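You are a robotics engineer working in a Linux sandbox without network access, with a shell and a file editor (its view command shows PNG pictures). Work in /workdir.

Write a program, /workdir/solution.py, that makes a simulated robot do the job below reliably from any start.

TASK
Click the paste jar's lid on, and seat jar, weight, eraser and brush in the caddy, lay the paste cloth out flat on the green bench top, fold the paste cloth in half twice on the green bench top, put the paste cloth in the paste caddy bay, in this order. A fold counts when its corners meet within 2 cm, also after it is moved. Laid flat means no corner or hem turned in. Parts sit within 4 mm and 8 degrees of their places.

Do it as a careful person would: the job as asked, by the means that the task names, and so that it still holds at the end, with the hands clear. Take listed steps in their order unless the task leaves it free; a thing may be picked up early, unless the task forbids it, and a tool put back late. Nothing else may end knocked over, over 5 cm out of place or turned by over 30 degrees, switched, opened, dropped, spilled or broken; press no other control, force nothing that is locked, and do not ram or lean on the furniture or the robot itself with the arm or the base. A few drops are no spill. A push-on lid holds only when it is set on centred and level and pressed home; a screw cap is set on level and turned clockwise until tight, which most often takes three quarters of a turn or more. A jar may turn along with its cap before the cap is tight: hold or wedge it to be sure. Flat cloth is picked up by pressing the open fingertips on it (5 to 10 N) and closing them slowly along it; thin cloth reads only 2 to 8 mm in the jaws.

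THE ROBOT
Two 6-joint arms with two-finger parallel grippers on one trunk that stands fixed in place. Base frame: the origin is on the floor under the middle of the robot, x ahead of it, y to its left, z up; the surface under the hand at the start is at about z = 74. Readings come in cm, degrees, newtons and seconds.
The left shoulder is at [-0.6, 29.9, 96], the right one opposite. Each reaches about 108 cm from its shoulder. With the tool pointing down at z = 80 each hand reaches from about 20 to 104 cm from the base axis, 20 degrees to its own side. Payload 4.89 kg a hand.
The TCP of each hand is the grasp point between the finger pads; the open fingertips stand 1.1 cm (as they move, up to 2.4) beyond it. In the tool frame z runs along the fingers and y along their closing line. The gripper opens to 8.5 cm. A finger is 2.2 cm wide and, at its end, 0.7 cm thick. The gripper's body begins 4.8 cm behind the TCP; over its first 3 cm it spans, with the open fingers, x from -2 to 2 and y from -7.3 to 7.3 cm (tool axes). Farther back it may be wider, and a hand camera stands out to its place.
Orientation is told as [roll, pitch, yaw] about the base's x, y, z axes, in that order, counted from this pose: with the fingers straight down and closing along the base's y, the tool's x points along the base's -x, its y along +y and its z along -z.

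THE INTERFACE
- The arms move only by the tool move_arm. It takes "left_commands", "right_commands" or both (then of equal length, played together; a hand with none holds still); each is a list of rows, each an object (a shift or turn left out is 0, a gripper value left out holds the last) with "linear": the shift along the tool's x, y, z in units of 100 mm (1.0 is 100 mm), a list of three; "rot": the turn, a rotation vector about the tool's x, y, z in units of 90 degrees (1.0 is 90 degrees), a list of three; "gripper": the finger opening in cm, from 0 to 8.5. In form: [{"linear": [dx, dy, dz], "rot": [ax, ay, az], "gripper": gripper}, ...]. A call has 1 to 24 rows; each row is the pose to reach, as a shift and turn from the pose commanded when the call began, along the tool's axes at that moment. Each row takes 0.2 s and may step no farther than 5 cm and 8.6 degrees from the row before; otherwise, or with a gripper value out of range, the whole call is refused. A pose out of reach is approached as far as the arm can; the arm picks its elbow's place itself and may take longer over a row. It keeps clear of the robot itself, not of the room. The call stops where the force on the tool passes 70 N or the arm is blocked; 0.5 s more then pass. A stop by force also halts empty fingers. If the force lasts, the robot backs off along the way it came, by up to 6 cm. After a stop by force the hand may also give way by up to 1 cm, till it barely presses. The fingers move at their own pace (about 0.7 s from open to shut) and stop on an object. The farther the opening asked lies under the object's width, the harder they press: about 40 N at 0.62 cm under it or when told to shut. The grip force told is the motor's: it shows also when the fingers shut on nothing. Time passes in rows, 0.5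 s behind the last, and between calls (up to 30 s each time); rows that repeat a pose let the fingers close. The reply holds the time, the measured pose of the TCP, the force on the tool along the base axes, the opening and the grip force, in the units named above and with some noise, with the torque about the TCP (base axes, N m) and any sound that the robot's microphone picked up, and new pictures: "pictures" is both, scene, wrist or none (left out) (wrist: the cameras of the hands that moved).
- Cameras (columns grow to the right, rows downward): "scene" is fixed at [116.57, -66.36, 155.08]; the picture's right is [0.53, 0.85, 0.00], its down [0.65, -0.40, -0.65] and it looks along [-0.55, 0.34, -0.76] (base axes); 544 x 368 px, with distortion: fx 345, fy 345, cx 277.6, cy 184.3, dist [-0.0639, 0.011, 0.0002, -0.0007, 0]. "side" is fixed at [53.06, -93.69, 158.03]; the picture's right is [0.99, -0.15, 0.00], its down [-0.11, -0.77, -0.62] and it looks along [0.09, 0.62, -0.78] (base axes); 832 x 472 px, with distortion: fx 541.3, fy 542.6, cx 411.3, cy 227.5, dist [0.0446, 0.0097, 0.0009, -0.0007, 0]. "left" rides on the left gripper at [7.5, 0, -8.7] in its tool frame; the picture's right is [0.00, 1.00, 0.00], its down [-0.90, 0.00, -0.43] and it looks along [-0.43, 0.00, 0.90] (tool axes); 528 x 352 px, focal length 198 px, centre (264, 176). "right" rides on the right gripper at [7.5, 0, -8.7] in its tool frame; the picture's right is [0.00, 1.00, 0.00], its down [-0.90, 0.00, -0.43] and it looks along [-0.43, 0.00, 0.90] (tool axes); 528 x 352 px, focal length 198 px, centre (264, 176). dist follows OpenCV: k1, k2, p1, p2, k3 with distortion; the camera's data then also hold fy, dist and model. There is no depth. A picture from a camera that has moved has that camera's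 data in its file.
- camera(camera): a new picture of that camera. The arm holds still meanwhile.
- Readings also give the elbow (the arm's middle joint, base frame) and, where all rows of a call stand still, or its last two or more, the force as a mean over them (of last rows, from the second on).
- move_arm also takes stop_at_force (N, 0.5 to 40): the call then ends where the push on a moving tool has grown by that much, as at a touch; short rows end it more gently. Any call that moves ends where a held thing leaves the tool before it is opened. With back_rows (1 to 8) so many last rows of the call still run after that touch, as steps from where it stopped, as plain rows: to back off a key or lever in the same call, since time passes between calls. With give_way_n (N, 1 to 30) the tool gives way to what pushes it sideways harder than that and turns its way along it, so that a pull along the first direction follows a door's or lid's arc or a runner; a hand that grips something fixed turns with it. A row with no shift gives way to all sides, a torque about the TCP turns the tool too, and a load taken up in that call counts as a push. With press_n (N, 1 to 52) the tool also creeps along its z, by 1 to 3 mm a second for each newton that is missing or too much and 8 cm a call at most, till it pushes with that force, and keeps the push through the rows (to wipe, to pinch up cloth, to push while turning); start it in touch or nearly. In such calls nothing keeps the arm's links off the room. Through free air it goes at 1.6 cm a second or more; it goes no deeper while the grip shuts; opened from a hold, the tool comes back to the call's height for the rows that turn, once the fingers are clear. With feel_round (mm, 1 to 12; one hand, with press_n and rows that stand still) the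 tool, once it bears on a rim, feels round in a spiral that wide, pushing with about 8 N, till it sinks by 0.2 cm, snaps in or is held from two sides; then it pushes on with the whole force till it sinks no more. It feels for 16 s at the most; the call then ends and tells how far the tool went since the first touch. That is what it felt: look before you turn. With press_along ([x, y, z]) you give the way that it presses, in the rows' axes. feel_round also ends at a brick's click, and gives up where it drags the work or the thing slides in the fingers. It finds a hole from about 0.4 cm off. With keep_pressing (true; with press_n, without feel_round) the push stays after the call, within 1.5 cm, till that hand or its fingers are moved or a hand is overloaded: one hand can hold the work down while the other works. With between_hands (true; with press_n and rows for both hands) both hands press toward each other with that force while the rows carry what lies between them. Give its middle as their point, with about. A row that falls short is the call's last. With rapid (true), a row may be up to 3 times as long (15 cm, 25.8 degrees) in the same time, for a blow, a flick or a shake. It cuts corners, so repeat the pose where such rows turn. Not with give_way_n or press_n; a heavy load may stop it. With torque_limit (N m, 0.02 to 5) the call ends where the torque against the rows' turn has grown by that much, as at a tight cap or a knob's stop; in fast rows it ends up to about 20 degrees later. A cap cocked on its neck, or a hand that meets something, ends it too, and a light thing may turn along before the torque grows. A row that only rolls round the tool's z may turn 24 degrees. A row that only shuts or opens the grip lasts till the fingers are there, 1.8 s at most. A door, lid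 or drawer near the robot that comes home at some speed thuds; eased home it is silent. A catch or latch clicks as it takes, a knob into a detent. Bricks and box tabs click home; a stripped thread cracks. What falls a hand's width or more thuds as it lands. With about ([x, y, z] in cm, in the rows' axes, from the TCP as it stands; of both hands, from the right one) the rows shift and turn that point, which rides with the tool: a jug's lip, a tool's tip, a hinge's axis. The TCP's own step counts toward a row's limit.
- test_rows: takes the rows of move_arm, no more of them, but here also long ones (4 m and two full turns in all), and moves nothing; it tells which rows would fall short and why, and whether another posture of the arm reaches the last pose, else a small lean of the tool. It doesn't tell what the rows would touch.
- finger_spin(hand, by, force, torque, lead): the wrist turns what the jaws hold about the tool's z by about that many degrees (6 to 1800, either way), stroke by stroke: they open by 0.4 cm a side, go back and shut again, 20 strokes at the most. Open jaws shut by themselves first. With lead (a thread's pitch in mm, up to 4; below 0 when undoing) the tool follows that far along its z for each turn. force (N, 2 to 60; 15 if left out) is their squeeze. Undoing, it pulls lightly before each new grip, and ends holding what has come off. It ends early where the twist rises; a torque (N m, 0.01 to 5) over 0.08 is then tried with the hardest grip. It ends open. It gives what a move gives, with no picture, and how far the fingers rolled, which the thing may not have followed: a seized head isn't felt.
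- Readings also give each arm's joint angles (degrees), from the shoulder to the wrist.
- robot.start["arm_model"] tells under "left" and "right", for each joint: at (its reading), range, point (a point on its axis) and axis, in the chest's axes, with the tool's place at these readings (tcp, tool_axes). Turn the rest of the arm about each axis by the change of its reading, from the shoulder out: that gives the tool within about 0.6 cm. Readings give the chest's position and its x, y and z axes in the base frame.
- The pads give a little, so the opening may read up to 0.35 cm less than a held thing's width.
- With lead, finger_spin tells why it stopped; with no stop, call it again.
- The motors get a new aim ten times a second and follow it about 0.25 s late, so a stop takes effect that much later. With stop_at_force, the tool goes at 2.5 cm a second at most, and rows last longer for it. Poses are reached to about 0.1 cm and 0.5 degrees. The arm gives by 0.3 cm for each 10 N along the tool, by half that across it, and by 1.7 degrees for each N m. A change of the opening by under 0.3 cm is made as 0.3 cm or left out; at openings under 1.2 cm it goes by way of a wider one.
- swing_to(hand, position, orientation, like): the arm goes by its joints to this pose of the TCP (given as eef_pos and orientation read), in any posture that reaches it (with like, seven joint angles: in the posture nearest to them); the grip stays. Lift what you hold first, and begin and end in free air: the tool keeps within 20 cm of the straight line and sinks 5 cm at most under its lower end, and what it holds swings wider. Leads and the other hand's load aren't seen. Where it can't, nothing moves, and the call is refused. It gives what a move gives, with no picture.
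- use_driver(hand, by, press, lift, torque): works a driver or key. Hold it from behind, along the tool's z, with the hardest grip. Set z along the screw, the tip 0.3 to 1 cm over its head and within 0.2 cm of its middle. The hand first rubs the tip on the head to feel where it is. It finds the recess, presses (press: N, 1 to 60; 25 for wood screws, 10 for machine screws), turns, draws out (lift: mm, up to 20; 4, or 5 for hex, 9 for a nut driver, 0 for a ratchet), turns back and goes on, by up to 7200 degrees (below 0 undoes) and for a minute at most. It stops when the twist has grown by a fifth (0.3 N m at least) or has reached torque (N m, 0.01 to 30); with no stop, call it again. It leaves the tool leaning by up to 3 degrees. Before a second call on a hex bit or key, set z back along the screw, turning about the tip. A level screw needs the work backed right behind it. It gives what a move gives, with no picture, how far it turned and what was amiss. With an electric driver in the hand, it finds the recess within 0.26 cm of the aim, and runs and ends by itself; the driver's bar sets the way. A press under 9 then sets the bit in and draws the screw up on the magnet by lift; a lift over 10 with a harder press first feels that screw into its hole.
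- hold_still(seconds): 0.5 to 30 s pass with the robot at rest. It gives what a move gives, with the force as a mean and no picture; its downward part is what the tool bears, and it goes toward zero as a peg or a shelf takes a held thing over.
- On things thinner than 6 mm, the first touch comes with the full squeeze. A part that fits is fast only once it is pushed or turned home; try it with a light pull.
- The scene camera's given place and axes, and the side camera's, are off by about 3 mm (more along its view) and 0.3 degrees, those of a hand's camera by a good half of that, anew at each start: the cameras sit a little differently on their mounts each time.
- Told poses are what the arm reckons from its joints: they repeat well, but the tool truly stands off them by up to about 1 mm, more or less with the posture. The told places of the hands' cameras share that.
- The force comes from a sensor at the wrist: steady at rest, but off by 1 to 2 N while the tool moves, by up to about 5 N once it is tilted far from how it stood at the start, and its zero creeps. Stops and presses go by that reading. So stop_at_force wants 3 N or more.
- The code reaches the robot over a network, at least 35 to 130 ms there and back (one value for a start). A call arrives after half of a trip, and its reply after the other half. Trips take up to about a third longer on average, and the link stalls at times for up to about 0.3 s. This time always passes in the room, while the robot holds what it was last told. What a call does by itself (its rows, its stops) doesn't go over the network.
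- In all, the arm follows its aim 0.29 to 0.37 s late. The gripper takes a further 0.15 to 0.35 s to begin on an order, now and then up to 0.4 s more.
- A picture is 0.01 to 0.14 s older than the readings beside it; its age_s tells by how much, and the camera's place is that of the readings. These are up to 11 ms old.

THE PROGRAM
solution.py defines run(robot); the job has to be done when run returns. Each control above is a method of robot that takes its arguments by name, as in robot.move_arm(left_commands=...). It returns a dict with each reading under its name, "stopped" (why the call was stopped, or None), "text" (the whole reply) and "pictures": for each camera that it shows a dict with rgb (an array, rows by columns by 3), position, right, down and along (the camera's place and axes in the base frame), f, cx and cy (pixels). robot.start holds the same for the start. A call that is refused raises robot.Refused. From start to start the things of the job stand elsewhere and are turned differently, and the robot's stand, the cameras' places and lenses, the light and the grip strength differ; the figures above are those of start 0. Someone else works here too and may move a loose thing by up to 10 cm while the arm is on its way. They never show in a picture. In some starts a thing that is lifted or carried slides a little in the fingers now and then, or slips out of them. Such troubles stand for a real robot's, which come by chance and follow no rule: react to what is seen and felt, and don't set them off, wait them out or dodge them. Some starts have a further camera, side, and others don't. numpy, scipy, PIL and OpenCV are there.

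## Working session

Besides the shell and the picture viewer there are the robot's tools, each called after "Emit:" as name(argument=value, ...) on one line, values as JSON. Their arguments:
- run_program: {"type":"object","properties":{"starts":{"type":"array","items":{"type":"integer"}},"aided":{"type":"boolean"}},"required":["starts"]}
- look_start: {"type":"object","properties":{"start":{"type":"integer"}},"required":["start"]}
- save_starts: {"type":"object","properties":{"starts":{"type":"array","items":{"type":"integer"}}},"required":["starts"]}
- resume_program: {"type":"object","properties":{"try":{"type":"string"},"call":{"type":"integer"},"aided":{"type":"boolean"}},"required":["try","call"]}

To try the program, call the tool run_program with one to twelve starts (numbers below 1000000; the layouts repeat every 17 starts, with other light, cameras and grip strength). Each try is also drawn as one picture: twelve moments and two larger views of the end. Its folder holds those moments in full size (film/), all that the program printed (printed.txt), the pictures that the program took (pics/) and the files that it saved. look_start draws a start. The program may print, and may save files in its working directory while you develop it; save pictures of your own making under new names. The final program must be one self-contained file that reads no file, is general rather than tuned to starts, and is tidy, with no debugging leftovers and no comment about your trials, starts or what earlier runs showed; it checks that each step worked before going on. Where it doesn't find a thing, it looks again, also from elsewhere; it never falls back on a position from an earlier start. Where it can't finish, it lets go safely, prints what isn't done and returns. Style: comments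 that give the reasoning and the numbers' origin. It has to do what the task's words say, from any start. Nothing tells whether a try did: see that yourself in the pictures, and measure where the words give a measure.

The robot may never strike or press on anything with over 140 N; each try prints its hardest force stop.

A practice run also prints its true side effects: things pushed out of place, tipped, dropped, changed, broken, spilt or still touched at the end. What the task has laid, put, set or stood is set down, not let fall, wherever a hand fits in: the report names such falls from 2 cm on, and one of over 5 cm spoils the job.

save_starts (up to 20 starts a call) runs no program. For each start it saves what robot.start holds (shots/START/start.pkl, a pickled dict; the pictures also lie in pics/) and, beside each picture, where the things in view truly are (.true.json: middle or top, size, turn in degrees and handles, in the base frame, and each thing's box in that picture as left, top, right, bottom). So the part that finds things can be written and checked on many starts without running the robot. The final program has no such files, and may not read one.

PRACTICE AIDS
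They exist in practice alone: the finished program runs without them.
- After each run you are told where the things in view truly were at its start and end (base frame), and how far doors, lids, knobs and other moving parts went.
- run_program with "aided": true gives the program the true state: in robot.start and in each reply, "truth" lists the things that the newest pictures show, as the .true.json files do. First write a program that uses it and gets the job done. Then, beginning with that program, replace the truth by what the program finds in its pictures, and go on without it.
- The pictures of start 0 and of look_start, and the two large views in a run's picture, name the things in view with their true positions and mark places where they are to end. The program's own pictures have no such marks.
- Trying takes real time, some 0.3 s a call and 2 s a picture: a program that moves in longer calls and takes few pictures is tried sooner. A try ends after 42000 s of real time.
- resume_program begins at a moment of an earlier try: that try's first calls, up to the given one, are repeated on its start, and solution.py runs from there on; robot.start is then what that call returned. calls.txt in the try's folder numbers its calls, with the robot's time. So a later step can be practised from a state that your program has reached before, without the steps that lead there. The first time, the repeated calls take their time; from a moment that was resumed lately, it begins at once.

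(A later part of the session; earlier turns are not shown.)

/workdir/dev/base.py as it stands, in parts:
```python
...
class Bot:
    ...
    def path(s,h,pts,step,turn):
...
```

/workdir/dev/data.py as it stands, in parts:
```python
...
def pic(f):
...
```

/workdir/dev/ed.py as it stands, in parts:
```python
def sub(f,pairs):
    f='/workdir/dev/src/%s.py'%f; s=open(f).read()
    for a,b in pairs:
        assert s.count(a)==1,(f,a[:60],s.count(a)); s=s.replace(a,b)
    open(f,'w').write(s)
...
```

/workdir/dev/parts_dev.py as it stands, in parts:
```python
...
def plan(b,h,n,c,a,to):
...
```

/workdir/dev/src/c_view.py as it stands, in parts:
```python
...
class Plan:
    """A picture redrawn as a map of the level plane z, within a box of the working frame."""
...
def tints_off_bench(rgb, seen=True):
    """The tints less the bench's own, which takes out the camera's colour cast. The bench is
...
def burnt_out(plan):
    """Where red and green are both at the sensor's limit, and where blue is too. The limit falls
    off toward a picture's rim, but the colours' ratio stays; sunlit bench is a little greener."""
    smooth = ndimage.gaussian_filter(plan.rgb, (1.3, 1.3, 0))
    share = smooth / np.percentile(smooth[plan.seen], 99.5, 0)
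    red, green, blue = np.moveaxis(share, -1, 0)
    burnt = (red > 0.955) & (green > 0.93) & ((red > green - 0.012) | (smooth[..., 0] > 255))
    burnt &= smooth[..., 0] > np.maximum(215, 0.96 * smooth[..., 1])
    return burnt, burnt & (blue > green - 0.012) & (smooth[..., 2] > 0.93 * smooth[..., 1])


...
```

```bash
cd /workdir; cat dev/src/d_things.py dev/src/d_parts.py
```

```text
# ---------------------------------------------------------------- the things

# All sizes are measured from close pictures. The caddy's origin is the middle of its bay;
# its pockets lie in a row on the bay's right, and the brush's forks beyond them.
BAY_WALL = box((-10.6, 10.6), (-10.4, 10.4), 2.8)
CADDY = np.concatenate([
    BAY_WALL, box((-10, 10), (-9.8, 9.8), 2.8),
    box((-10.6, 10.6), (-20.7, 10.4), 0, foot=True, step=1),
    *[line(a, b, z) for z, y0, y1 in ((2.0, -17.5, -10.4), (0.8, -20.7, -17.5))
      for a, b in (((-10.6, y1), (-10.6, y0)), ((-10.6, y0), (10.6, y0)), ((10.6, y0), (10.6, y1)))],
    ring(2.6, 2.0, centre=(6.8, -13.97)), ring(2.08, 2.0, centre=(-7.16, -13.97)),
    box((-1.84, 1.3), (-16.05, -11.89), 2.0)])
TRAY = np.concatenate([box((-10, 10), (-11.3, 11.3), 1.8), box((-9.7, 9.7), (-11, 11), 1.8),
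                       box((-10, 10), (-11.3, 11.3), 0, foot=True, step=1)])


def find_caddy(shot):
    """The caddy's pose and the share of its edges found. A wooden oblong of its size with
    other colours around it is a first guess; the edges decide."""
    ahead = on_level(shot, np.array([shot["cx"], shot["cy"]]), BENCH).round()
    plan = Plan(shot, ahead - 80, ahead + 80, BENCH + 1.5, 1)
    red, blue, _ = tints_off_bench(plan.rgb, plan.seen)
    wood = np.float32(plan.seen & (red > 0.5 * np.percentile(red[plan.seen], 97)) & (blue > -0.35))
    grid, guesses = np.moveaxis(np.mgrid[-24:25, -24:25], 0, -1), []
    for turn in range(-90, 90, 4):
        outside = (np.abs(turned(grid, -turn)) - [10.6, 15.55]).max(-1)
        body, rim = outside < 0, (outside > 1) & (outside < 4)
        scores = cv2.filter2D(wood, -1, body / body.sum() - rim / rim.sum(), borderType=cv2.BORDER_CONSTANT)
        middle = plan.low + np.unravel_index(scores.argmax(), scores.shape)
        guesses.append((scores.max(), [*middle + turned([0, 5.15], turn), BENCH, turn]))
    guesses.sort(key=lambda guess: -guess[0])
    return max((fit(shot, CADDY, np.array(guess), 2.5, 4, rows=1000) for _, guess in guesses[:8:2]),
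               key=lambda found: found[1])


def front_edge(shots, low, high, rows=1000):
    """The x at y = 0 and the turn of the bench's front edge, sought within a box: going inward,
    the picture turns green and light there. Medians pass over whatever hides a part of it."""
    points = []
    for shot in shots:
        plan = Plan(shot, low, high, BENCH, 10, rows)
        red, _, light = tints(ndimage.gaussian_filter(plan.rgb, (2, 5, 0)))
        step = ndimage.gaussian_filter1d(light - 3 * red, 3, 0, order=1)
        step[~ndimage.binary_erosion(plan.seen, iterations=8)] = 0
        points += [(plan.x[column.argmax(), 0], y) for y, column in zip(plan.y[0, ::5], step.T[::5]) if column.max() > 0.01]
    if len(points) < 40:
        raise Trouble("the bench's front edge is not to be seen")
    slope, x = siegelslopes(*np.transpose(points))
    return x, -np.degrees(np.arctan(slope))


@dataclass
class Part:
    name: str
    shape: np.ndarray       # its edges, turned as it lies in the caddy, the origin at its foot
    height: float
    colour: Callable        # of its top, from the tints relative to the bench
    width: float = 0        # between the jaws
    tips: float = 0         # height of the fingertips over its foot, clear of the pocket's rim
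    seat: tuple = ()        # where its foot belongs in the caddy
    turns: tuple = ()       # the turns at which it looks the same; none if it is round


def is_blue(red, blue, light):
    return (blue > 0.3) & (red < 0.25)


LID = Part("lid", np.concatenate([ring(2.6, 1.15), ring(2.6, 0, foot=True)]), 1.2, is_blue, 5.2, 0.2)
OPEN_JAR = Part("jar", np.concatenate([ring(2.4, 4.8), ring(2.5, 0.1, foot=True)]), 4.8,
                lambda red, blue, light: (abs(red - 0.24) < 0.15) & (abs(blue - 0.1) < 0.2) & (light > -0.2))
JAR = Part("jar", np.concatenate([ring(2.6, 5.25), ring(2.5, 0.1, foot=True)]), 5.3, is_blue,
           5.2, 3.1, (6.8, -13.97, 0.8))
WEIGHT = Part("weight", np.concatenate([ring(2, 2.3), ring(1.05, 4.3)[::2], ring(2, 0.05, foot=True)]), 4.3,
              lambda red, blue, light: (blue < -0.3) & (red > 0.2), 4.0, 1.4, (-7.16, -13.97, 0.8))
ERASER = Part("eraser", np.concatenate([box((-1.5, 1.5), (-2, 2), z, z < 1, 0.3) for z in (2.75, 0.05)]), 2.8,
              lambda red, blue, light: (red > 0.1) & (blue > -0.03) & (light > -0.8),
              4.0, 1.5, (-0.27, -13.97, 0.8), (0, 180))
# The red handle reaches from -8.5 to 3 cm; ferrule and bristles point toward the jar.
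BRUSH = Part("brush", np.concatenate([*[line((-8.5, y), (3, y), 0.65) for y in (-0.7, 0.7)],
                                      *[line((x, -0.6), (x, 0.6), 0.8, step=0.15) for x in (-8.5, 3, 5.5, 8.5)]]),
             1.3, lambda red, blue, light: (red > 0.45) & (blue > -0.08) & (light < red - 0.55),
             1.5, 0.2, (0, -19.1, 2.2), (0,))
SEATED = (JAR, WEIGHT, ERASER, BRUSH)


def brush_slip(shot, spine):
    """How far the held brush has shifted along itself, by where its handle shows between the
    fingers. spine gives the points of its top at distances from its middle, as they should be."""
    marks, slips = np.arange(-12, 12, 0.2), np.arange(-10, 10, 0.2)
    pixels = project(shot, spine(marks))
    red = BRUSH.colour(*sample(np.dstack(tints_off_bench(shot["rgb"] + 1.0)), pixels).T)
    handle = np.abs(marks - slips[:, None] + 2.75) < 5.75
    return slips[((red != handle) & (pixels[:, 1] > 0)).sum(1).argmin()]


FOUND = 0.4     # a part with clear bench all round scores about 0.8


class Sight:
    """A hand's picture, sorted by colour into the green bench and the things on it."""

    def __init__(self, shot):
        self.shot = shot
        self.tints = tints_off_bench(shot["rgb"][:FINGER_ROW] + 1.0)
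        self.things = (self.tints[0] > 0.12) | (np.abs(self.tints[1]) > 0.25)

    def outline_of(self, shape, pose):
        return cv2.convexHull(np.int32(project(self.shot, placed(shape, pose)).clip(-500, 1000)))

    def body(self, shape, pose):
        return cv2.fillConvexPoly(np.zeros(self.things.shape, np.uint8), self.outline_of(shape, pose), 1)

    def shows(self, part, pose):
        """Whether the part's colour fills a good share of its outline at this pose."""
        body = self.body(part.shape, pose) > 0
        return body.any() and part.colour(*self.tints)[body].mean() > 0.3

    def match(self, part, pose):
        """Shifts the part's outline by up to 2 cm to where it is filled with a thing of the right
        colour and has bench around it. Returns a score from 0 to 1 and the pose."""
        body, colour = self.body(part.shape, pose), part.colour(*self.tints)
        if body.sum() < 0.9 * cv2.contourArea(self.outline_of(part.shape, pose)) or not body.any():
            return 0, pose
        rim = cv2.dilate(body, np.ones((9, 9), np.uint8)) - body
        left, top, width, height = cv2.boundingRect(rim | body)
        reach = round(2 * self.shot["f"] / norm(self.shot["position"] - pose[:3]))

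        def mean(image, mask):
            window = np.pad(image, reach, "edge")[top:top + height + 2 * reach, left:left + width + 2 * reach]
            mask = np.float32(mask[top:top + height, left:left + width])
            return cv2.matchTemplate(np.float32(window), mask / max(mask.sum(), 1), cv2.TM_CCORR)

        scores = (mean(self.things, body) ** 2 - mean(self.things, rim)) * np.minimum(mean(colour, body) / 0.45, 1)
        if part is BRUSH:
            # So that it isn't seen end for end, the red must lie in the handle and not in the head.
            handle = self.body(part.shape[part.shape[:, 0] <= 3], pose)
            red = mean(colour, handle) - mean(colour, body > handle)
            scores -= 0.7 * (red.max() - red) + 0.25 * (1 - mean(self.things, body > handle))
        middle = pose[:3] + [0, 0, part.height / 2]
        shift = np.array(np.unravel_index(scores.argmax(), scores.shape)[::-1]) - reach
        moved = on_level(self.shot, project(self.shot, middle) + shift, middle[2])
        return scores.max(), np.array([*moved, *pose[2:]])

    def guesses(self, part):
        """Poses that would explain the patches of a part's colour on the bench's front half."""
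        labels, _ = ndimage.label(ndimage.binary_erosion(part.colour(*self.tints)))
        for label in np.flatnonzero(np.bincount(labels.ravel())[1:] > 15) + 1:
            spot = on_level(self.shot, np.argwhere(labels == label)[:, ::-1] + 0.5, BENCH + 0.7 * part.height)
            spread, ways = np.linalg.eigh(np.cov(spot.T))
            centre, way = spot.mean(0), ways[:, 1]
            if spread[1] > 25 or not (-1 < centre[0] < 40 and -70 < centre[1] < 20):
                continue
            if part is BRUSH:
                yield from (np.array([*(centre + 2.75 * way), BENCH, bearing(way)]) for way in (way, -way))
            else:
                yield from (np.array([*centre, BENCH, turn]) for turn in (range(0, 180, 10) if part.turns else [0]))

    def find(self, part, near=None):
        """A score from 0 to 1 and the pose, fitted to the edges, of a part on the bench."""
        matches = [self.match(part, guess) for guess in (self.guesses(part) if near is None else [near])]
        score, pose = max(matches, key=lambda match: match[0], default=(0, None))
        if score < FOUND:
            return score, pose
        return score, settle(Edges(self.shot), part.shape, self.match(part, pose)[1], 10 if part.turns else 0)[0]

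    def clutter(self, part, pose):
        """Places within 10 cm of a part where something else is on the bench."""
        others = ndimage.binary_opening(self.things) & (cv2.dilate(self.body(part.shape, pose), np.ones((9, 9), np.uint8)) == 0)
        places = on_level(self.shot, np.argwhere(others)[::3, ::-1] + 0.5, BENCH + 1.5)
        return places[(np.linalg.norm(places - pose[:2], axis=1) < 10) & (places[:, 0] > 1.5)]


# ---------------------------------------------------------------- the parts

CARRY = 87      # TCP height at which the foot of the held jar passes over all that stands about


@dataclass
class Hold:
    """How a part sits in the jaws."""
    part: Part
    yaw: float      # of the tool, from the part's own turn
    lean: float     # about the closing line, and kept throughout so that the part stays upright
    width: float
    turn: float     # how the part is to be turned at its goal
    slip: float = 0     # how far the part has shifted along its x in the jaws

    def on(self, pose):
        """The tool's pose for a pose of the part. The pads' point 0.6 cm behind the tips is on the
        part's axis, and their lower corner, 1.1 cm aside, is at the height part.tips."""
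        yaw = pose[3] + self.yaw
        axes = tool(yaw, self.lean * unit(yaw))
        height = self.part.tips + 1.1 * abs(axes[2, 0]) - 0.6 * axes[2, 2]
        return pose[:3] + at(-self.slip * unit(pose[3]), height) - (tip_length(self.width) - 0.6) * axes[:, 2], axes

    def finger_room(self, pose, clutter):
        """The least distance from the opened fingers, 2.5 cm out with their links, to clutter."""
        off = np.abs(turned(clutter - pose[:2], -pose[3] - self.yaw)) - [1.1, self.width / 2 + 2.5]
        return np.linalg.norm(np.maximum(off, 0), axis=1).min(initial=9)


class PartsWork:
    """Closing the jar and seating the parts, with the hand whose shoulder is nearer."""

    def __init__(self, rig, caddy):
        self.rig, self.caddy = rig, caddy
        self.hand = rig.nearer(self.seat_of(JAR))
        self.held = None        # the hold on the part in the jaws
        self.origin = None      # where on the bench that part was found

    def seat_of(self, part):
        return np.array([*placed(np.array([part.seat]), self.caddy)[0], self.caddy[3]])

    def look(self, pose, distance, axes=None):
        return self.rig.look(self.hand, pose[:3] + [0, 0, 1.5], distance, axes, None if self.held else 8.5)

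    # -- finding

    def seek(self, part):
        """Looks along the bench's front, then from over the part until two looks agree."""
        self.rig.tag='seek_'+part.name  #D
        for yaw in (0, 50, -50):
            views = (Sight(self.look(np.array([12, y, BENCH]), 36, tool(yaw))).find(part) for y in (-8, -36))
            score, pose = max(views, key=lambda view: view[0])
            for _ in range(3):
                if score < FOUND:
                    break
                self.rig.tag='over_'+part.name  #D
                before, sight = pose, Sight(self.look(pose, 28))
                score, pose = sight.find(part)
                if score >= FOUND and norm(pose[:2] - before[:2]) < 1.2:
                    return pose, sight
            log('seek again',part.name,round(score,2))  #D
        raise Trouble(f"the {part.name} was not found")

    def measure(self, part, pose, axes):
        """A last, close look, with the tool turned as it will be at the part: what error the
        camera has left is then the same at the part and at its goal."""
        self.rig.tag='close_'+part.name  #D
        score, seen = Sight(self.look(pose, 27 if part is BRUSH else 20, axes)).find(part, pose)
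        self.rig.err(part.name,seen,score)  #D
        if score < FOUND or norm(seen[:2] - pose[:2]) > 1:
            raise Trouble(f"the {part.name} has been moved")
        return seen

    def measure_caddy(self, part, axes):
        self.rig.tag='caddy_'+part.name  #D
        for _ in range(3):
            shot = self.look(self.seat_of(part), 21, axes)
            if part is BRUSH:
                self.check_brush(shot)
            pose, share = fit(shot, CADDY, self.caddy, 1.2, 3)
            self.rig.err('caddy',pose,share)  #D
            if share > 0.5:
                self.caddy = pose
                return
            self.caddy = find_caddy(self.look(self.caddy, 45))[0]
        raise Trouble("the caddy was not found again")

    def check_brush(self, shot):
        """The jaws centre the other parts, but the brush can be held anywhere along its handle."""
        point, axes = self.held.on(np.zeros(4))
        here, now = self.rig.pose(self.hand)
        slip = brush_slip(shot, lambda x: here + (np.outer(x, [1, 0, 0]) + [0, 0, BRUSH.height] - point) @ axes @ now.T)
        log('slip',round(slip,1))  #D
        if abs(slip) > 1.2:
            self.held.slip += slip
            raise Trouble("the brush is not held by its middle")

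    # -- handling

    def choose_hold(self, part, pose, goal, clutter):
        """The hold with the least lean that reaches both places, given room for the fingers. The
        eraser may be taken by its narrow sides too, though that is tight between its neighbours."""
        rig, hand, options = self.rig, self.hand, []
        grips = [(yaw, part.width, 0) for yaw in range(0, 360, 180 if part.turns else 15)]
        grips += [(yaw, 3.0, 12) for yaw in (90, 270) if part is ERASER]
        for yaw, width, cost in grips:
            for turn in part.turns or [rig.outward(hand, goal) - goal[3] - yaw]:
                for lean in range(-30, 31, 3):
                    hold = Hold(part, yaw, lean, width, turn)
                    ends = [hold.on(pose + [0, 0, 4, 0]), hold.on(goal + [0, 0, 4, turn])]
                    rolls = [abs(rig.roll(hand, *end)) for end in ends]
                    if max(rolls) < 168 and all(rig.stretch(hand, *end) < rig.SPAN for end in ends):
                        options.append((cost + abs(lean) + 0.03 * sum(rolls) + 4 * rig.window_excess(hand, *ends[0])
                                        + 25 * max(0, 1 - hold.finger_room(pose, clutter)), hold))
        if not options:
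            raise Trouble(f"the {part.name} is out of reach")
        return min(options, key=lambda option: option[0])[1]

    def over(self, hold, pose, by):
        """Goes across at the carrying height, and down to a little over a pose of the part."""
        point, axes = hold.on(pose)
        self.rig.go(self.hand, *[self.rig.within_reach(self.hand, at(p, CARRY), a) for p, a in (self.rig.pose(self.hand), (point, axes))],
                    (point + [0, 0, max(by, 4)], axes), (point + [0, 0, by], axes),
                    grip=None if self.held else hold.width + 1.6)

    def take(self, hold, pose):
        rig, hand, part = self.rig, self.hand, hold.part
        self.over(hold, pose, part.height - part.tips + 0.7)
        rig.go(hand, hold.on(pose), step=1.5, stop_at_force=8)
        if norm(rig.pose(hand)[0] - hold.on(pose)[0]) > 0.4:
            raise Trouble(f"something is in the way at the {part.name}")
        rig.grip(hand, 0)
        log('took',part.name,rig.width(hand),'hold',round(hold.yaw+pose[3]),hold.lean,round(hold.turn))  #D
        if abs(rig.width(hand) - hold.width) > 0.45:
            raise Trouble(f"the {part.name} was missed")
        self.held = hold
        rig.shift(hand, [0, 0, 4], step=2)

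    def pick(self, part, goal):
        pose, sight = self.seek(part)
        hold = self.choose_hold(part, pose, goal, sight.clutter(part, pose))
        self.origin = self.measure(part, pose, hold.on(pose)[1])
        self.take(hold, self.origin)
        return hold

    def lower(self, hold, goal, play=0.5, tries=8):
        """Lowers the part till it bears, and tells whether it is within play of the goal's height.
        The pockets leave under 1 mm, so it may land on a rim: the torque then shows on which
        side, and it is tried 1 mm to the other. Sliding it there would drag the caddy along."""
        rig, hand = self.rig, self.hand
        point, axes = hold.on(goal)
        to_foot = goal[:3] - point
        self.over(hold, goal, 1.7)
        for _ in range(tries):
            free = rig.load(hand)
            rig.go(hand, (point - [0, 0, 0.6], axes), step=0.3, stop_at_force=4)
            rig.press(hand, 7)
            high = rig.pose(hand)[0][2] - point[2]
            force, torque = rig.load(hand) - free
            torque -= np.cross(to_foot, force)
            side = np.array([-torque[1], torque[0]])
            log('  touch',round(high,2),force.round(1),(side/max(force[2],1)).round(1),rig.offset(hold.part.name))  #D
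            if high < play:
                return high > -0.7
            point[:2] -= 0.1 * side / max(norm(side), 1e-6)
            rig.go(hand, (rig.pose(hand)[0] + [0, 0, 0.5], axes), (point + [0, 0, high + 0.5], axes))
        return False

    def release(self):
        """Opens by no more than the neighbours in the caddy allow, and goes straight up."""
        rig, hand = self.rig, self.hand
        rig.grip(hand, min(8.5, max(rig.width(hand), self.held.width if self.held else 0) + 0.9))
        self.held = None
        rig.rise(hand, 5)

    def put_back(self):
        """Sets down, by touch, whatever is still held where it was taken from."""
        if self.held and self.rig.width(self.hand) > 0.5:
            self.over(self.held, self.origin, 2.5)
            self.rig.go(self.hand, self.held.on(self.origin - [0, 0, 1, 0]), step=0.4, stop_at_force=4)
        self.release()

    # -- the steps

    def close_jar(self):
        """The lid is home when it snaps. The pads slip on it at about 35 N, so a stiffer one gets
        its last push from the shut fingertips. 4.05 cm is its lower rim's height on the jar."""
        rig, hand = self.rig, self.hand
        if rig.snapped:
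            return
        jar = self.seek(OPEN_JAR)[0]
        hold = self.pick(LID, jar + [0, 0, 4.05, 0])
        for _ in range(3):
            jar = self.measure(OPEN_JAR, jar, hold.on(jar + [0, 0, 0, hold.turn])[1])
            goal = jar + [0, 0, 4.05, hold.turn]
            self.lower(hold, goal, 0.55, 5)
            rig.press(hand, 30, 4)
            log('  pressed',round(rig.pose(hand)[0][2]-hold.on(goal)[0][2],2),rig.snapped)  #D
            self.release()
            if not rig.snapped:
                axes = hold.on(goal)[1]
                rig.go(hand, (at(jar, BENCH + JAR.height + 1) - tip_length(0) * axes[:, 2], axes), grip=0)
                rig.shift(hand, [0, 0, -1.5], step=0.4, stop_at_force=4)
                rig.press(hand, 50, 6)
                rig.st(hand,'  pushed')  #D
                rig.rise(hand, 5)
            if rig.snapped:
                return
            self.take(hold, goal)
        raise Trouble("the lid does not snap on")

    def seat(self, part):
        hold = self.pick(part, self.seat_of(part))
        for _ in range(3):
            self.measure_caddy(part, hold.on(self.seat_of(part) + [0, 0, 0, hold.turn])[1])
            goal = self.seat_of(part) + [0, 0, 0, hold.turn]
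            if not self.lower(hold, goal):
                break
            self.release()
            self.rig.tag='set_'+part.name  #D
            shot = self.look(goal, 27, hold.on(goal)[1])
            log('SET',part.name,self.rig.offset(part.name))  #D
            if not Sight(shot).shows(part, goal):
                break
            # The pockets fix the other parts' places, but the brush can lie anywhere along its forks.
            seen = fit(shot, part.shape, goal, 2)[0] if part is BRUSH else goal
            if part is BRUSH: self.rig.err('brush',seen,0)  #D
            if norm(seen[:2] - goal[:2]) < 0.25:
                return
            self.take(hold, seen)
        raise Trouble(f"the {part.name} did not go into its place")

    def displaced(self):
        """The parts that no longer show in their places."""
        self.rig.tag='final'  #D
        sight = Sight(self.look(self.seat_of(ERASER), 30))
        log('FINAL',*[(p.name,round(p.colour(*sight.tints)[sight.body(p.shape,self.seat_of(p))>0].mean(),2),self.rig.offset(p.name)) for p in SEATED])  #D
        return [part for part in SEATED if not sight.shows(part, self.seat_of(part))]
```

```bash
cd /workdir; cat dev/t_mask.py; cat dev/data.py; cat dev/t_seq.py; cat dev/t_raw.py; cat dev/ed.py; cat mk.sh; nproc
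```

```text
"""regression of cloth_mask: area against the true open share, true corners against the mask"""
import sys; sys.path.insert(0,'dev')
from t_cloth import *
from multiprocessing import Pool
def one(f):
    p=pic(f); C=p['corners']; c=C.mean(0)
    if c[0]>25 or C[:,2].min()<68 or C[:,2].max()>79: return None
    u=project(p,C)
    if u[:,1].min()<8 or u[:,1].max()>215 or u[:,0].min()<5 or u[:,0].max()>523: return None
    t=np.array([p['position'][0]+6,p['position'][1]])
    pl=Plan(p,(max(-6,t[0]-24),t[1]-30),t+[20,30],74.2); m=cloth_mask(pl)
    if not m.any(): return f,0,p['open'],9
    o=pl.outline(m); a=cv2.contourArea(np.float32(o))/625
    d=max(-cv2.pointPolygonTest(np.float32(o),tuple(on_level(p,project(p,q),74.2)),True) for q in C if q[2]>73.3) if C[:,2].max()>73.3 else 0
    return f,a,p['open'],d
if __name__=='__main__':
    F=[f for t in('laid','out','fold1','fold2') for f in pics(t,sys.argv[1].split(','))]
    R=[r for r in Pool(8).map(one,F) if r]; old=pickle.load(open('/tmp/mask_old.pkl','rb')) if os.path.exists('/tmp/mask_old.pkl') else {}
    bad=[r for r in R if abs(r[1]-1.07*r[2])>.11 or r[3]>1.0]
    import collections
    print(len(R),'bad',len(bad),dict(collections.Counter(r[0].split('runs/')[1].split('/')[0].replace('_start','/') for r in bad)))
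    if len(sys.argv)>2 and sys.argv[2]=='save': pickle.dump({r[0]:r for r in R},open('/tmp/mask_old.pkl','wb'))
    if len(sys.argv)>2 and sys.argv[2]=='diff': bad=[r for r in R if r[0] in old and abs(r[1]-old[r[0]][1])>.012]; print('changed',len(bad))
    bad=bad[::max(1,-(-len(bad)//32))]
    if bad: grid(chunks([draw(pic(r[0]),19,1.0,extra=' %.2f/%.2f'%(r[1],r[2])) for r in bad],8),'dev/m1.png')
"""pictures with truth in the bench frame (dev only)"""
import sys,glob,pickle,os,numpy as np,cv2
sys.path.insert(0,'/workdir/dev')
from show import grid,chunks
def lib(*names):
    G={'__name__':'__main__'}; exec(''.join(open('/workdir/dev/src/%s.py'%n).read() for n in names),G); del G['__name__']; return G
NAMES={'lid':'jar lid','jar':'paste jar','weight':'brass weight','eraser':'eraser','brush':'paste brush','bay':'paste caddy bay','tray':'drip tray'}
def pic(f):
    p=pickle.load(open(f,'rb')); T=p['truth']; t=T['green bench top']; a=t['yaw']+90; c,s=np.cos(np.radians(a)),np.sin(np.radians(a)); R=np.array([[c,-s,0],[s,c,0],[0,0,1]])
    o=np.array([*t['top'][:2],0])-R@[40,-49.1,0]
    if '/011_' in f: p['position']=p['position']+[32,0,0]; p['corners']=p['corners']+[32,0,0]
    elif 'frame' in p:
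        o2,a2=p['frame']; c,s=np.cos(np.radians(a2)),np.sin(np.radians(a2)); R2=np.array([[c,-s,0],[s,c,0],[0,0,1]])
        p['position']=(o2+R2@p['position']-o)@R
        for k in('right','down','along'): p[k]=(R2@p[k])@R
        if 'corners' in p: p['corners']=(o2+p['corners']@R2.T-o)@R
    else:
        p['position']=p['position']+[1,0,0]; p['corners']=p['corners']+[1,0,0]
    p['T']={k:((np.array(T[n].get('centre',T[n].get('top')))-o)@R,T[n]['yaw']-a+90) for k,n in NAMES.items() if n in T}
    p['name']=f.split('runs/')[1].replace('_start','/').replace('.pkl',''); return p
def pics(tag,runs=('011','017','019','020'),start='*'): return [f for r in runs for f in sorted(glob.glob('/workdir/runs/%s_start%s/p*_%s.pkl'%(r,start,tag)))]
def label(im,t): im=np.ascontiguousarray(im); cv2.putText(im,t,(3,12),0,.4,(0,0,0),3); cv2.putText(im,t,(3,12),0,.4,(255,255,255),1); return im
def overlay(G,p,shape,pose,size=(500,400),z=2.5,rows=195,text=''):
    i=cv2.resize(p['rgb'][:,:,::-1],None,fx=z,fy=z,interpolation=cv2.INTER_CUBIC); U=G['project'](p,G['placed'](G['Edges'](p,rows=rows).visible(shape,pose)[0],pose))*z
    for u in U: cv2.circle(i,tuple((u-.5).round().astype(int).tolist()),0 if z<2 else 1,(255,0,0) if len(shape)>200 else (0,0,0),-1)
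    lo=np.clip((U.min(0)+U.max(0))/2-np.array(size)/2,0,np.array(i.shape[1::-1])-size).astype(int) if len(U) else (0,0); return label(i[lo[1]:lo[1]+size[1],lo[0]:lo[0]+size[0]],p.get('name','')+' '+text)
import sys; sys.path.insert(0,'dev')
from t_cloth import *
F=[f for a in sys.argv[3:] for s,lo,hi in [a.split(':')] for f in sorted(sum([pics(t,[sys.argv[1]],s) for t in sys.argv[2].split(',')],[]))[int(lo):int(hi)]]
grid(chunks([draw(pic(f),18,float(os.environ.get('K',1.1))) for f in F],8),'dev/m1.png')
import sys; sys.path.insert(0,'dev')
from data import *
G=lib('a_geom','c_view')
F=[f for t in sys.argv[2].split(',') for f in pics(t,sys.argv[1].split(','),sys.argv[3] if len(sys.argv)>3 else '*')]
k=float(os.environ.get('K',1)); n=int(os.environ.get('N',3))
def d(f):
    p=pic(f); im=p['rgb'][...,::-1].copy()
    for i,u in enumerate(G['project'](p,p['corners'])): cv2.circle(im,tuple(int(v) for v in u.clip(-999,999)),2,[(0,0,255),(255,0,0),(0,0,0),(255,0,255)][i],-1)
    return label(cv2.resize(im,None,fx=k,fy=k,interpolation=cv2.INTER_AREA),p['name'])
grid(chunks([d(f) for f in F[:int(os.environ.get('M',12))]],n),'dev/m1.png')
def sub(f,pairs):
    f='/workdir/dev/src/%s.py'%f; s=open(f).read()
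    for a,b in pairs:
        assert s.count(a)==1,(f,a[:60],s.count(a)); s=s.replace(a,b)
    open(f,'w').write(s)
def between(f,a,b,new):
    f='/workdir/dev/src/%s.py'%f; s=open(f).read(); i=s.index(a); j=s.index(b,i) if b else len(s); open(f,'w').write(s[:i]+new+s[j:])
#!/bin/bash
# ./mk.sh -> dev build with logging; ./mk.sh final -> clean build
cd /workdir/dev/src
if [ "$1" = final ]; then cat a_geom.py b_rig.py c_view.py c_fit.py d_things.py d_parts.py e_cloth.py f_run.py | grep -v '#D$' > /workdir/solution.py
else cat a_geom.py b_rig.py c_view.py c_fit.py d_things.py d_parts.py e_cloth.py x_dev.py f_run.py "$@" > /workdir/solution.py; fi
cd /workdir; python3 -m py_compile solution.py; python3 -m pyflakes solution.py 2>/dev/null | head
2
```

```bash
cd /workdir; cat dev/t_cloth.py; time python3 dev/t_mask.py 021,022,026,028; K=0.75 N=4 M=8 python3 dev/t_raw.py 028 laid 402; cp dev/m1.png dev/m2.png
```

```text
import sys,time; sys.path.insert(0,'dev')
from data import *
G=lib('a_geom','c_view','c_fit','d_things'); globals().update(G); np.set_printoptions(legacy='1.25',suppress=True)
def draw(p,half=21,k=1.0,z=74.3,extra=''):
    c=p['corners'].mean(0); pl=Plan(p,(max(c[0]-half,-6),c[1]-half),(max(c[0]-half,-6)+2*half,c[1]+half),z); m=cloth_mask(pl); im=np.uint8(pl.rgb.clip(0,255))[...,::-1].copy()
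    im[m^ndimage.binary_erosion(m)]=(200,0,0); px=lambda q:tuple(((q[:2]-pl.low)*5)[::-1].astype(int).tolist())
    for q in p['corners']: cv2.circle(im,px(on_level(p,project(p,q),z)),2,(0,0,255),-1)
    if m.any():
        for c in corners_of(pl.outline(m))[:4]:
            if c[0]<1.1: cv2.line(im,px(c[1]),px(c[1]+4*unit(c[2])),(0,0,0),1)
    return label(cv2.resize(im[::-1,::-1],None,fx=k,fy=k,interpolation=cv2.INTER_AREA),p['name']+extra)
if __name__=='__main__':
    F=[f for t in sys.argv[2].split(',') for f in pics(t,sys.argv[1].split(','))]
    grid(chunks([draw(pic(f)) for f in F[:48]],8),'dev/m1.png')
848 bad 85 {'021/15': 1, '022/215': 3, '026/213': 1, '026/215': 1, '026/304': 24, '026/309': 7, '026/317': 24, '028/402': 21, '028/403': 1, '028/406': 1, '028/409': 1}
real	0m26.945s
user	0m46.734s
sys	0m3.303s
```

View /workdir/dev/m2.png

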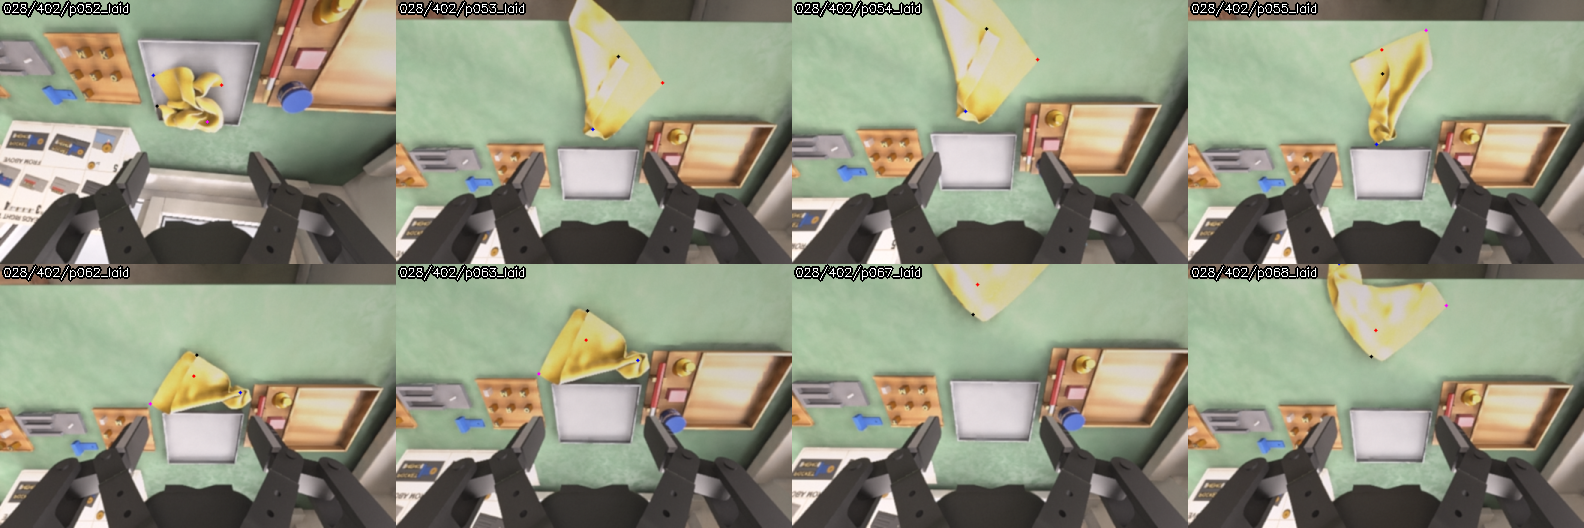

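```bash
cd /workdir; cat > /tmp/e1.py <<'E'
import sys; sys.path.insert(0,'dev')
from ed import *
sub('c_view',[('''    share = smooth / np.percentile(smooth[plan.seen], 99.5, 0)
    red, green, blue = np.moveaxis(share, -1, 0)
    burnt = (red > 0.955) & (green > 0.93) & ((red > green - 0.012) | (smooth[..., 0] > 255))
    burnt &= smooth[..., 0] > np.maximum(215, 0.96 * smooth[..., 1])
''','''    limit = np.percentile(smooth[plan.seen], 99.5, 0)
    red, green, blue = np.moveaxis(smooth / limit, -1, 0)
    burnt = (green > 0.8) & (red < green + 0.06) & ((red > green - 0.012) | (smooth[..., 0] > 255))
    burnt &= (limit[0] > 215) & (smooth[..., 0] > 0.96 * smooth[..., 1])
''')])
E
python3 /tmp/e1.py; python3 dev/t_mask.py 021,022,026,028 diff
```

```text
848 bad 67 {'021/15': 1, '022/215': 2, '026/213': 1, '026/304': 21, '026/309': 7, '026/317': 24, '028/402': 9, '028/403': 1, '028/409': 1}
changed 37
```

View /workdir/dev/m1.png

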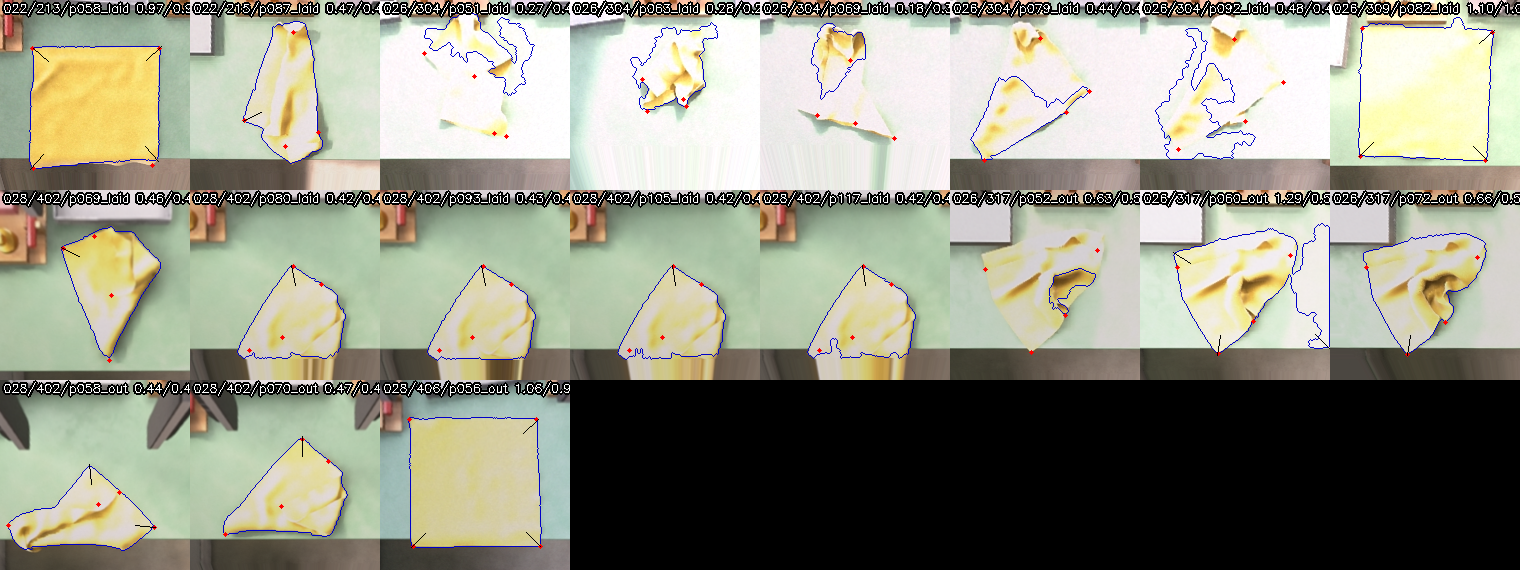

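```bash
cd /workdir; python3 dev/t_mask.py 028 ; grep -v '^saw\|touch\|^cam\|^took\|^slip\|NOTE' runs/028_start402/log.txt | cut -c1-210 | sed -n 8,60p
```

```text
249 bad 11 {'028/402': 9, '028/403': 1, '028/409': 1}
SET brush [0.2 0.1] z76.2 tilt0
tray t 289.7 left [ 20.9 -26.1  77.2] -90 [-0. -0.] F [-1.2, 0.2, 0.4] w 0.29
LAID area 0.42 lack 7.7 side 15.7 idle 0 | [[38.8 -28.3 0.5] [36.9 -44.0 0.5] [43.5 -43.7 3.1] [50.4 -31.3 0.1]] 0.38 4.9
pinch t 313.1 left [ 38.7 -40.   79.5] -39 [ 26. -21.] F [-1.4, -0.3, 0.9] w 0.29
LAID area 0.27 lack 13.0 side 14.6 idle 0 | [[12.2 -18.7 0.1] [23.1 -35.2 2.7] [6.6 -29.8 1.4] [-4.4 -37.4 -1.0]] 0.59 3.0
pinch t 347.2 left [ 24.9 -34.4  79. ] 14 [ 0. -0.] F [-1.3, 0.5, -0.5] w 0.4
LAID area 0.42 lack 14.5 side 21.3 idle 0 | [[5.3 -35.9 0.3] [27.1 -37.5 3.1] [10.1 -35.7 0.1] [1.9 -26.7 0.1]] 0.4 3.1
  level [ 0.13 -0.05  1.36] [ 0.8 -0.2] turn 105
out False [[4.7, -21.6], [-0.2, -45.8]] | [[11.7 -44.2 0.3] [10.0 -21.0 0.2] [10.3 -39.6 0.1] [3.4 -49.6 0.1]] 0.42 2.4
  level [-0.04  0.03  1.36] [0.9 0.8] turn 12
out False [[1.6, -22.4], [1.2, -47.0]] | [[12.7 -43.2 0.3] [6.5 -20.7 0.1] [10.5 -38.9 0.1] [5.6 -50.1 0.1]] 0.42 2.4
  level [ 0.03 -0.06  1.34] [0.5 1. ] turn 1
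out True [[-0.8, -23.0], [-1.8, -46.8]] | [[9.5 -43.1 0.3] [3.2 -20.9 0.1] [7.3 -38.9 0.1] [2.7 -50.2 0.1]] 0.43 2.4
  level [0.07 0.02 1.38] [0.6 0.7] turn 3
out False [[0.2, -22.5], [1.2, -46.7]] | [[12.5 -42.7 0.3] [4.8 -20.8 0.1] [10.1 -38.6 0.1] [5.6 -49.8 0.1]] 0.42 2.5
  level [0.11 0.01 1.36] [0.5 0.6] turn -2
out False [[0.9, -23.3], [1.7, -47.3]] | [[13.0 -43.4 0.3] [5.9 -21.2 0.1] [10.7 -39.2 0.1] [5.8 -50.2 0.1]] 0.42 2.4
  level [0.1  0.06 1.38] [0.4 0.9] turn -2
out True [[-1.6, -24.8], [-1.9, -46.8]] | [[9.7 -43.4 0.3] [3.8 -21.0 0.1] [7.5 -39.2 0.1] [2.3 -50.2 0.1]] 0.42 2.7
bite [('r', 0, [1.0, -1.0, 3.0], 0.21), ('l', 0.0, [-2.0, 0.0, 6.0], 0.44)]
comb 24
LAID area 0.41 lack 15.3 side 23.7 idle 1 | [[19.3 -36.0 0.1] [24.0 -23.6 0.1] [13.6 -35.3 2.9] [27.6 -48.4 0.1]] 0.39 3.6
  level [0.11 0.03 1.34] [-0.   0.7] turn 105
out False [[16.4, -25.0], [-4.2, -35.8]] | [[8.8 -38.9 0.1] [-2.9 -35.1 -6.5] [10.2 -44.1 2.9] [19.0 -27.5 0.1]] 0.41 3.0
  level [0.09 0.   1.27] [-0.2 -0.1] turn 66
out False [[9.6, -31.8], [6.7, -45.3]] | [[9.6 -37.4 0.1] [-3.2 -45.0 -3.5] [14.9 -38.3 3.1] [4.8 -22.3 0.1]] 0.42 3.1
TROUBLE the cloth does not slide as it should
LAID area 0.13 lack 15.0 side 11.2 idle 2 | [[9.6 -37.4 0.1] [-3.2 -45.0 -3.5] [14.9 -38.3 3.1] [4.8 -22.3 0.1]] 0.42 3.1
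pinch t 542.7 right [ 10.5 -33.7  79.1] -28 [ 0. -0.] F [-0.3, -0.2, -0.1] w 0.32
LAID area 0.41 lack 12.6 side 21.6 idle 0 | [[25.0 -23.7 0.1] [2.4 -32.9 1.0] [27.4 -29.9 0.1] [15.3 -33.2 0.4]] 0.43 3.8
  level [ 0.13 -0.04  1.3 ] [0.1 0. ] turn -64
out False [[3.0, -30.2], [0.6, -45.2]] | [[20.3 -39.2 0.1] [1.4 -24.1 0.9] [15.8 -44.3 0.1] [6.8 -34.9 0.6]] 0.44 3.8
  level [0.1 0.  1.3] [ 0.4 -0.2] turn 10
out True [[-1.5, -30.1], [-1.9, -42.6]] | [[16.8 -33.6 0.1] [-1.0 -23.5 -4.8] [13.2 -39.4 0.1] [2.6 -31.5 0.6]] 0.43 3.8
TROUBLE the cloth does not slide as it should
TROUBLE the cloth was not found
LAID area 0.09 lack 12.6 side 15.0 idle 1 | [[16.8 -33.6 0.1] [-1.0 -23.5 -4.8] [13.2 -39.4 0.1] [2.6 -31.5 0.6]] 0.43 3.8
  STOP 632.4 stopped in row 1 (left hand): the held thing left the tool; the commanded pose is now the measured o
TROUBLE stopped in row 1 (left hand): the held thing left the tool
TROUBLE the cloth was not found
TROUBLE the cloth was not found
TROUBLE the cloth was not found
TROUBLE the cloth was not found
TROUBLE the cloth was not found
TROUBLE the cloth was not found
tray t 756.6 left [ 29.5 -26.5  77.2] -90 [-0. -0.] F [0.1, 0.8, 0.4] w 0.29
ABORT the cloth was not found
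END 770.1 calls 537 real 3457
```

View /workdir/dev/m1.png

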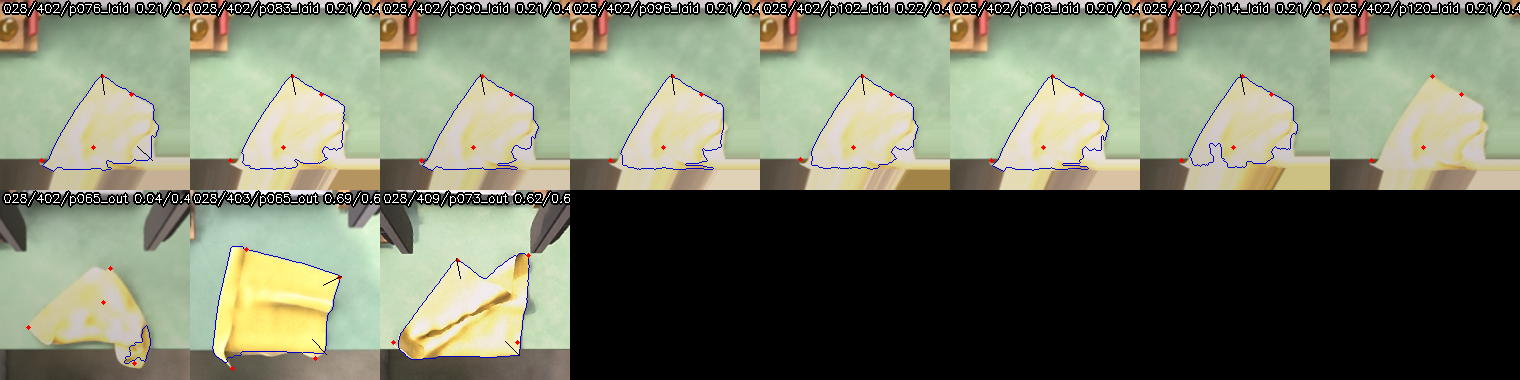

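```bash
cd /workdir; cat > /tmp/t.py <<'E'
import sys; sys.path.insert(0,'dev')
from t_cloth import *
for f in ['runs/028_start402/p065_out.pkl','runs/028_start402/p120_laid.pkl']:
    p=pic('/workdir/'+f); t=np.array([p['position'][0]+6,p['position'][1]])
    pl=Plan(p,(max(-6,t[0]-24),t[1]-30),t+[20,30],74.2)
    sm=ndimage.gaussian_filter(pl.rgb,(1.3,1.3,0)); lim=np.percentile(sm[pl.seen],99.5,0); print(f,lim.round())
    r,b,l=tints_off_bench(pl.rgb,pl.seen)
    for x,y in [(3,-35),(5,-35),(8,-35),(11,-37),(5,-30),(5,-28),(5,-41),(5,-55),(5,-15),(18,-30)]:
        i,j=((np.array([x,y])-pl.low)*5).astype(int)
        if 0<=i<sm.shape[0] and 0<=j<sm.shape[1]: print(x,y,sm[i,j].round(),(sm[i,j]/lim).round(3),'%.2f %.2f %.2f'%(r[i,j],b[i,j],l[i,j]))
E
python3 /tmp/t.py
```

```text
runs/028_start402/p065_out.pkl [212. 203. 195.]
3 -35 [202. 194. 155.] [0.953 0.954 0.798] 0.16 -0.04 0.05
5 -35 [203. 193. 121.] [0.958 0.951 0.618] 0.16 -0.33 0.05
8 -35 [206. 199. 157.] [0.974 0.977 0.807] 0.15 -0.07 0.07
11 -37 [209. 202. 160.] [0.988 0.991 0.823] 0.15 -0.06 0.09
5 -30 [202. 195. 130.] [0.956 0.96  0.667] 0.15 -0.25 0.05
5 -28 [202. 195. 140.] [0.954 0.958 0.719] 0.15 -0.16 0.05
5 -41 [205. 197. 190.] [0.967 0.969 0.973] 0.16 0.14 0.06
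5 -55 [166. 188. 157.] [0.784 0.924 0.805] -0.01 -0.02 0.01
5 -15 [165. 183. 156.] [0.78  0.901 0.799] 0.01 0.00 -0.01
18 -30 [173. 194. 165.] [0.818 0.953 0.847] 0.00 0.01 0.05
runs/028_start402/p120_laid.pkl [221. 209. 199.]
3 -35 [207. 199. 167.] [0.937 0.952 0.837] 0.17 0.01 0.11
5 -35 [208. 201. 152.] [0.944 0.961 0.761] 0.17 -0.10 0.12
8 -35 [211. 203. 163.] [0.955 0.97  0.817] 0.17 -0.03 0.12
5 -30 [207. 198. 145.] [0.937 0.949 0.726] 0.17 -0.14 0.10
5 -28 [207. 199. 198.] [0.94  0.955 0.991] 0.17 0.18 0.11
5 -15 [166. 187. 156.] [0.754 0.895 0.784] 0.02 0.01 0.04
18 -30 [166. 189. 157.] [0.753 0.905 0.79 ] 0.00 0.01 0.05
```

```bash
cd /workdir; cat > /tmp/e1.py <<'E'
import sys; sys.path.insert(0,'dev')
from ed import *
sub('c_view',[('(limit[0] > 215)','(limit[0] > 190)'),('(red > green - 0.012) | (smooth[..., 0] > 255)','(red > green - 0.02) | (smooth[..., 0] > 255)')])
E
python3 /tmp/e1.py; python3 dev/t_mask.py 021,022,026,028 diff
```

```text
848 bad 68 {'021/15': 1, '022/215': 1, '026/213': 1, '026/304': 21, '026/309': 9, '026/317': 25, '028/402': 8, '028/403': 1, '028/409': 1}
changed 81
```

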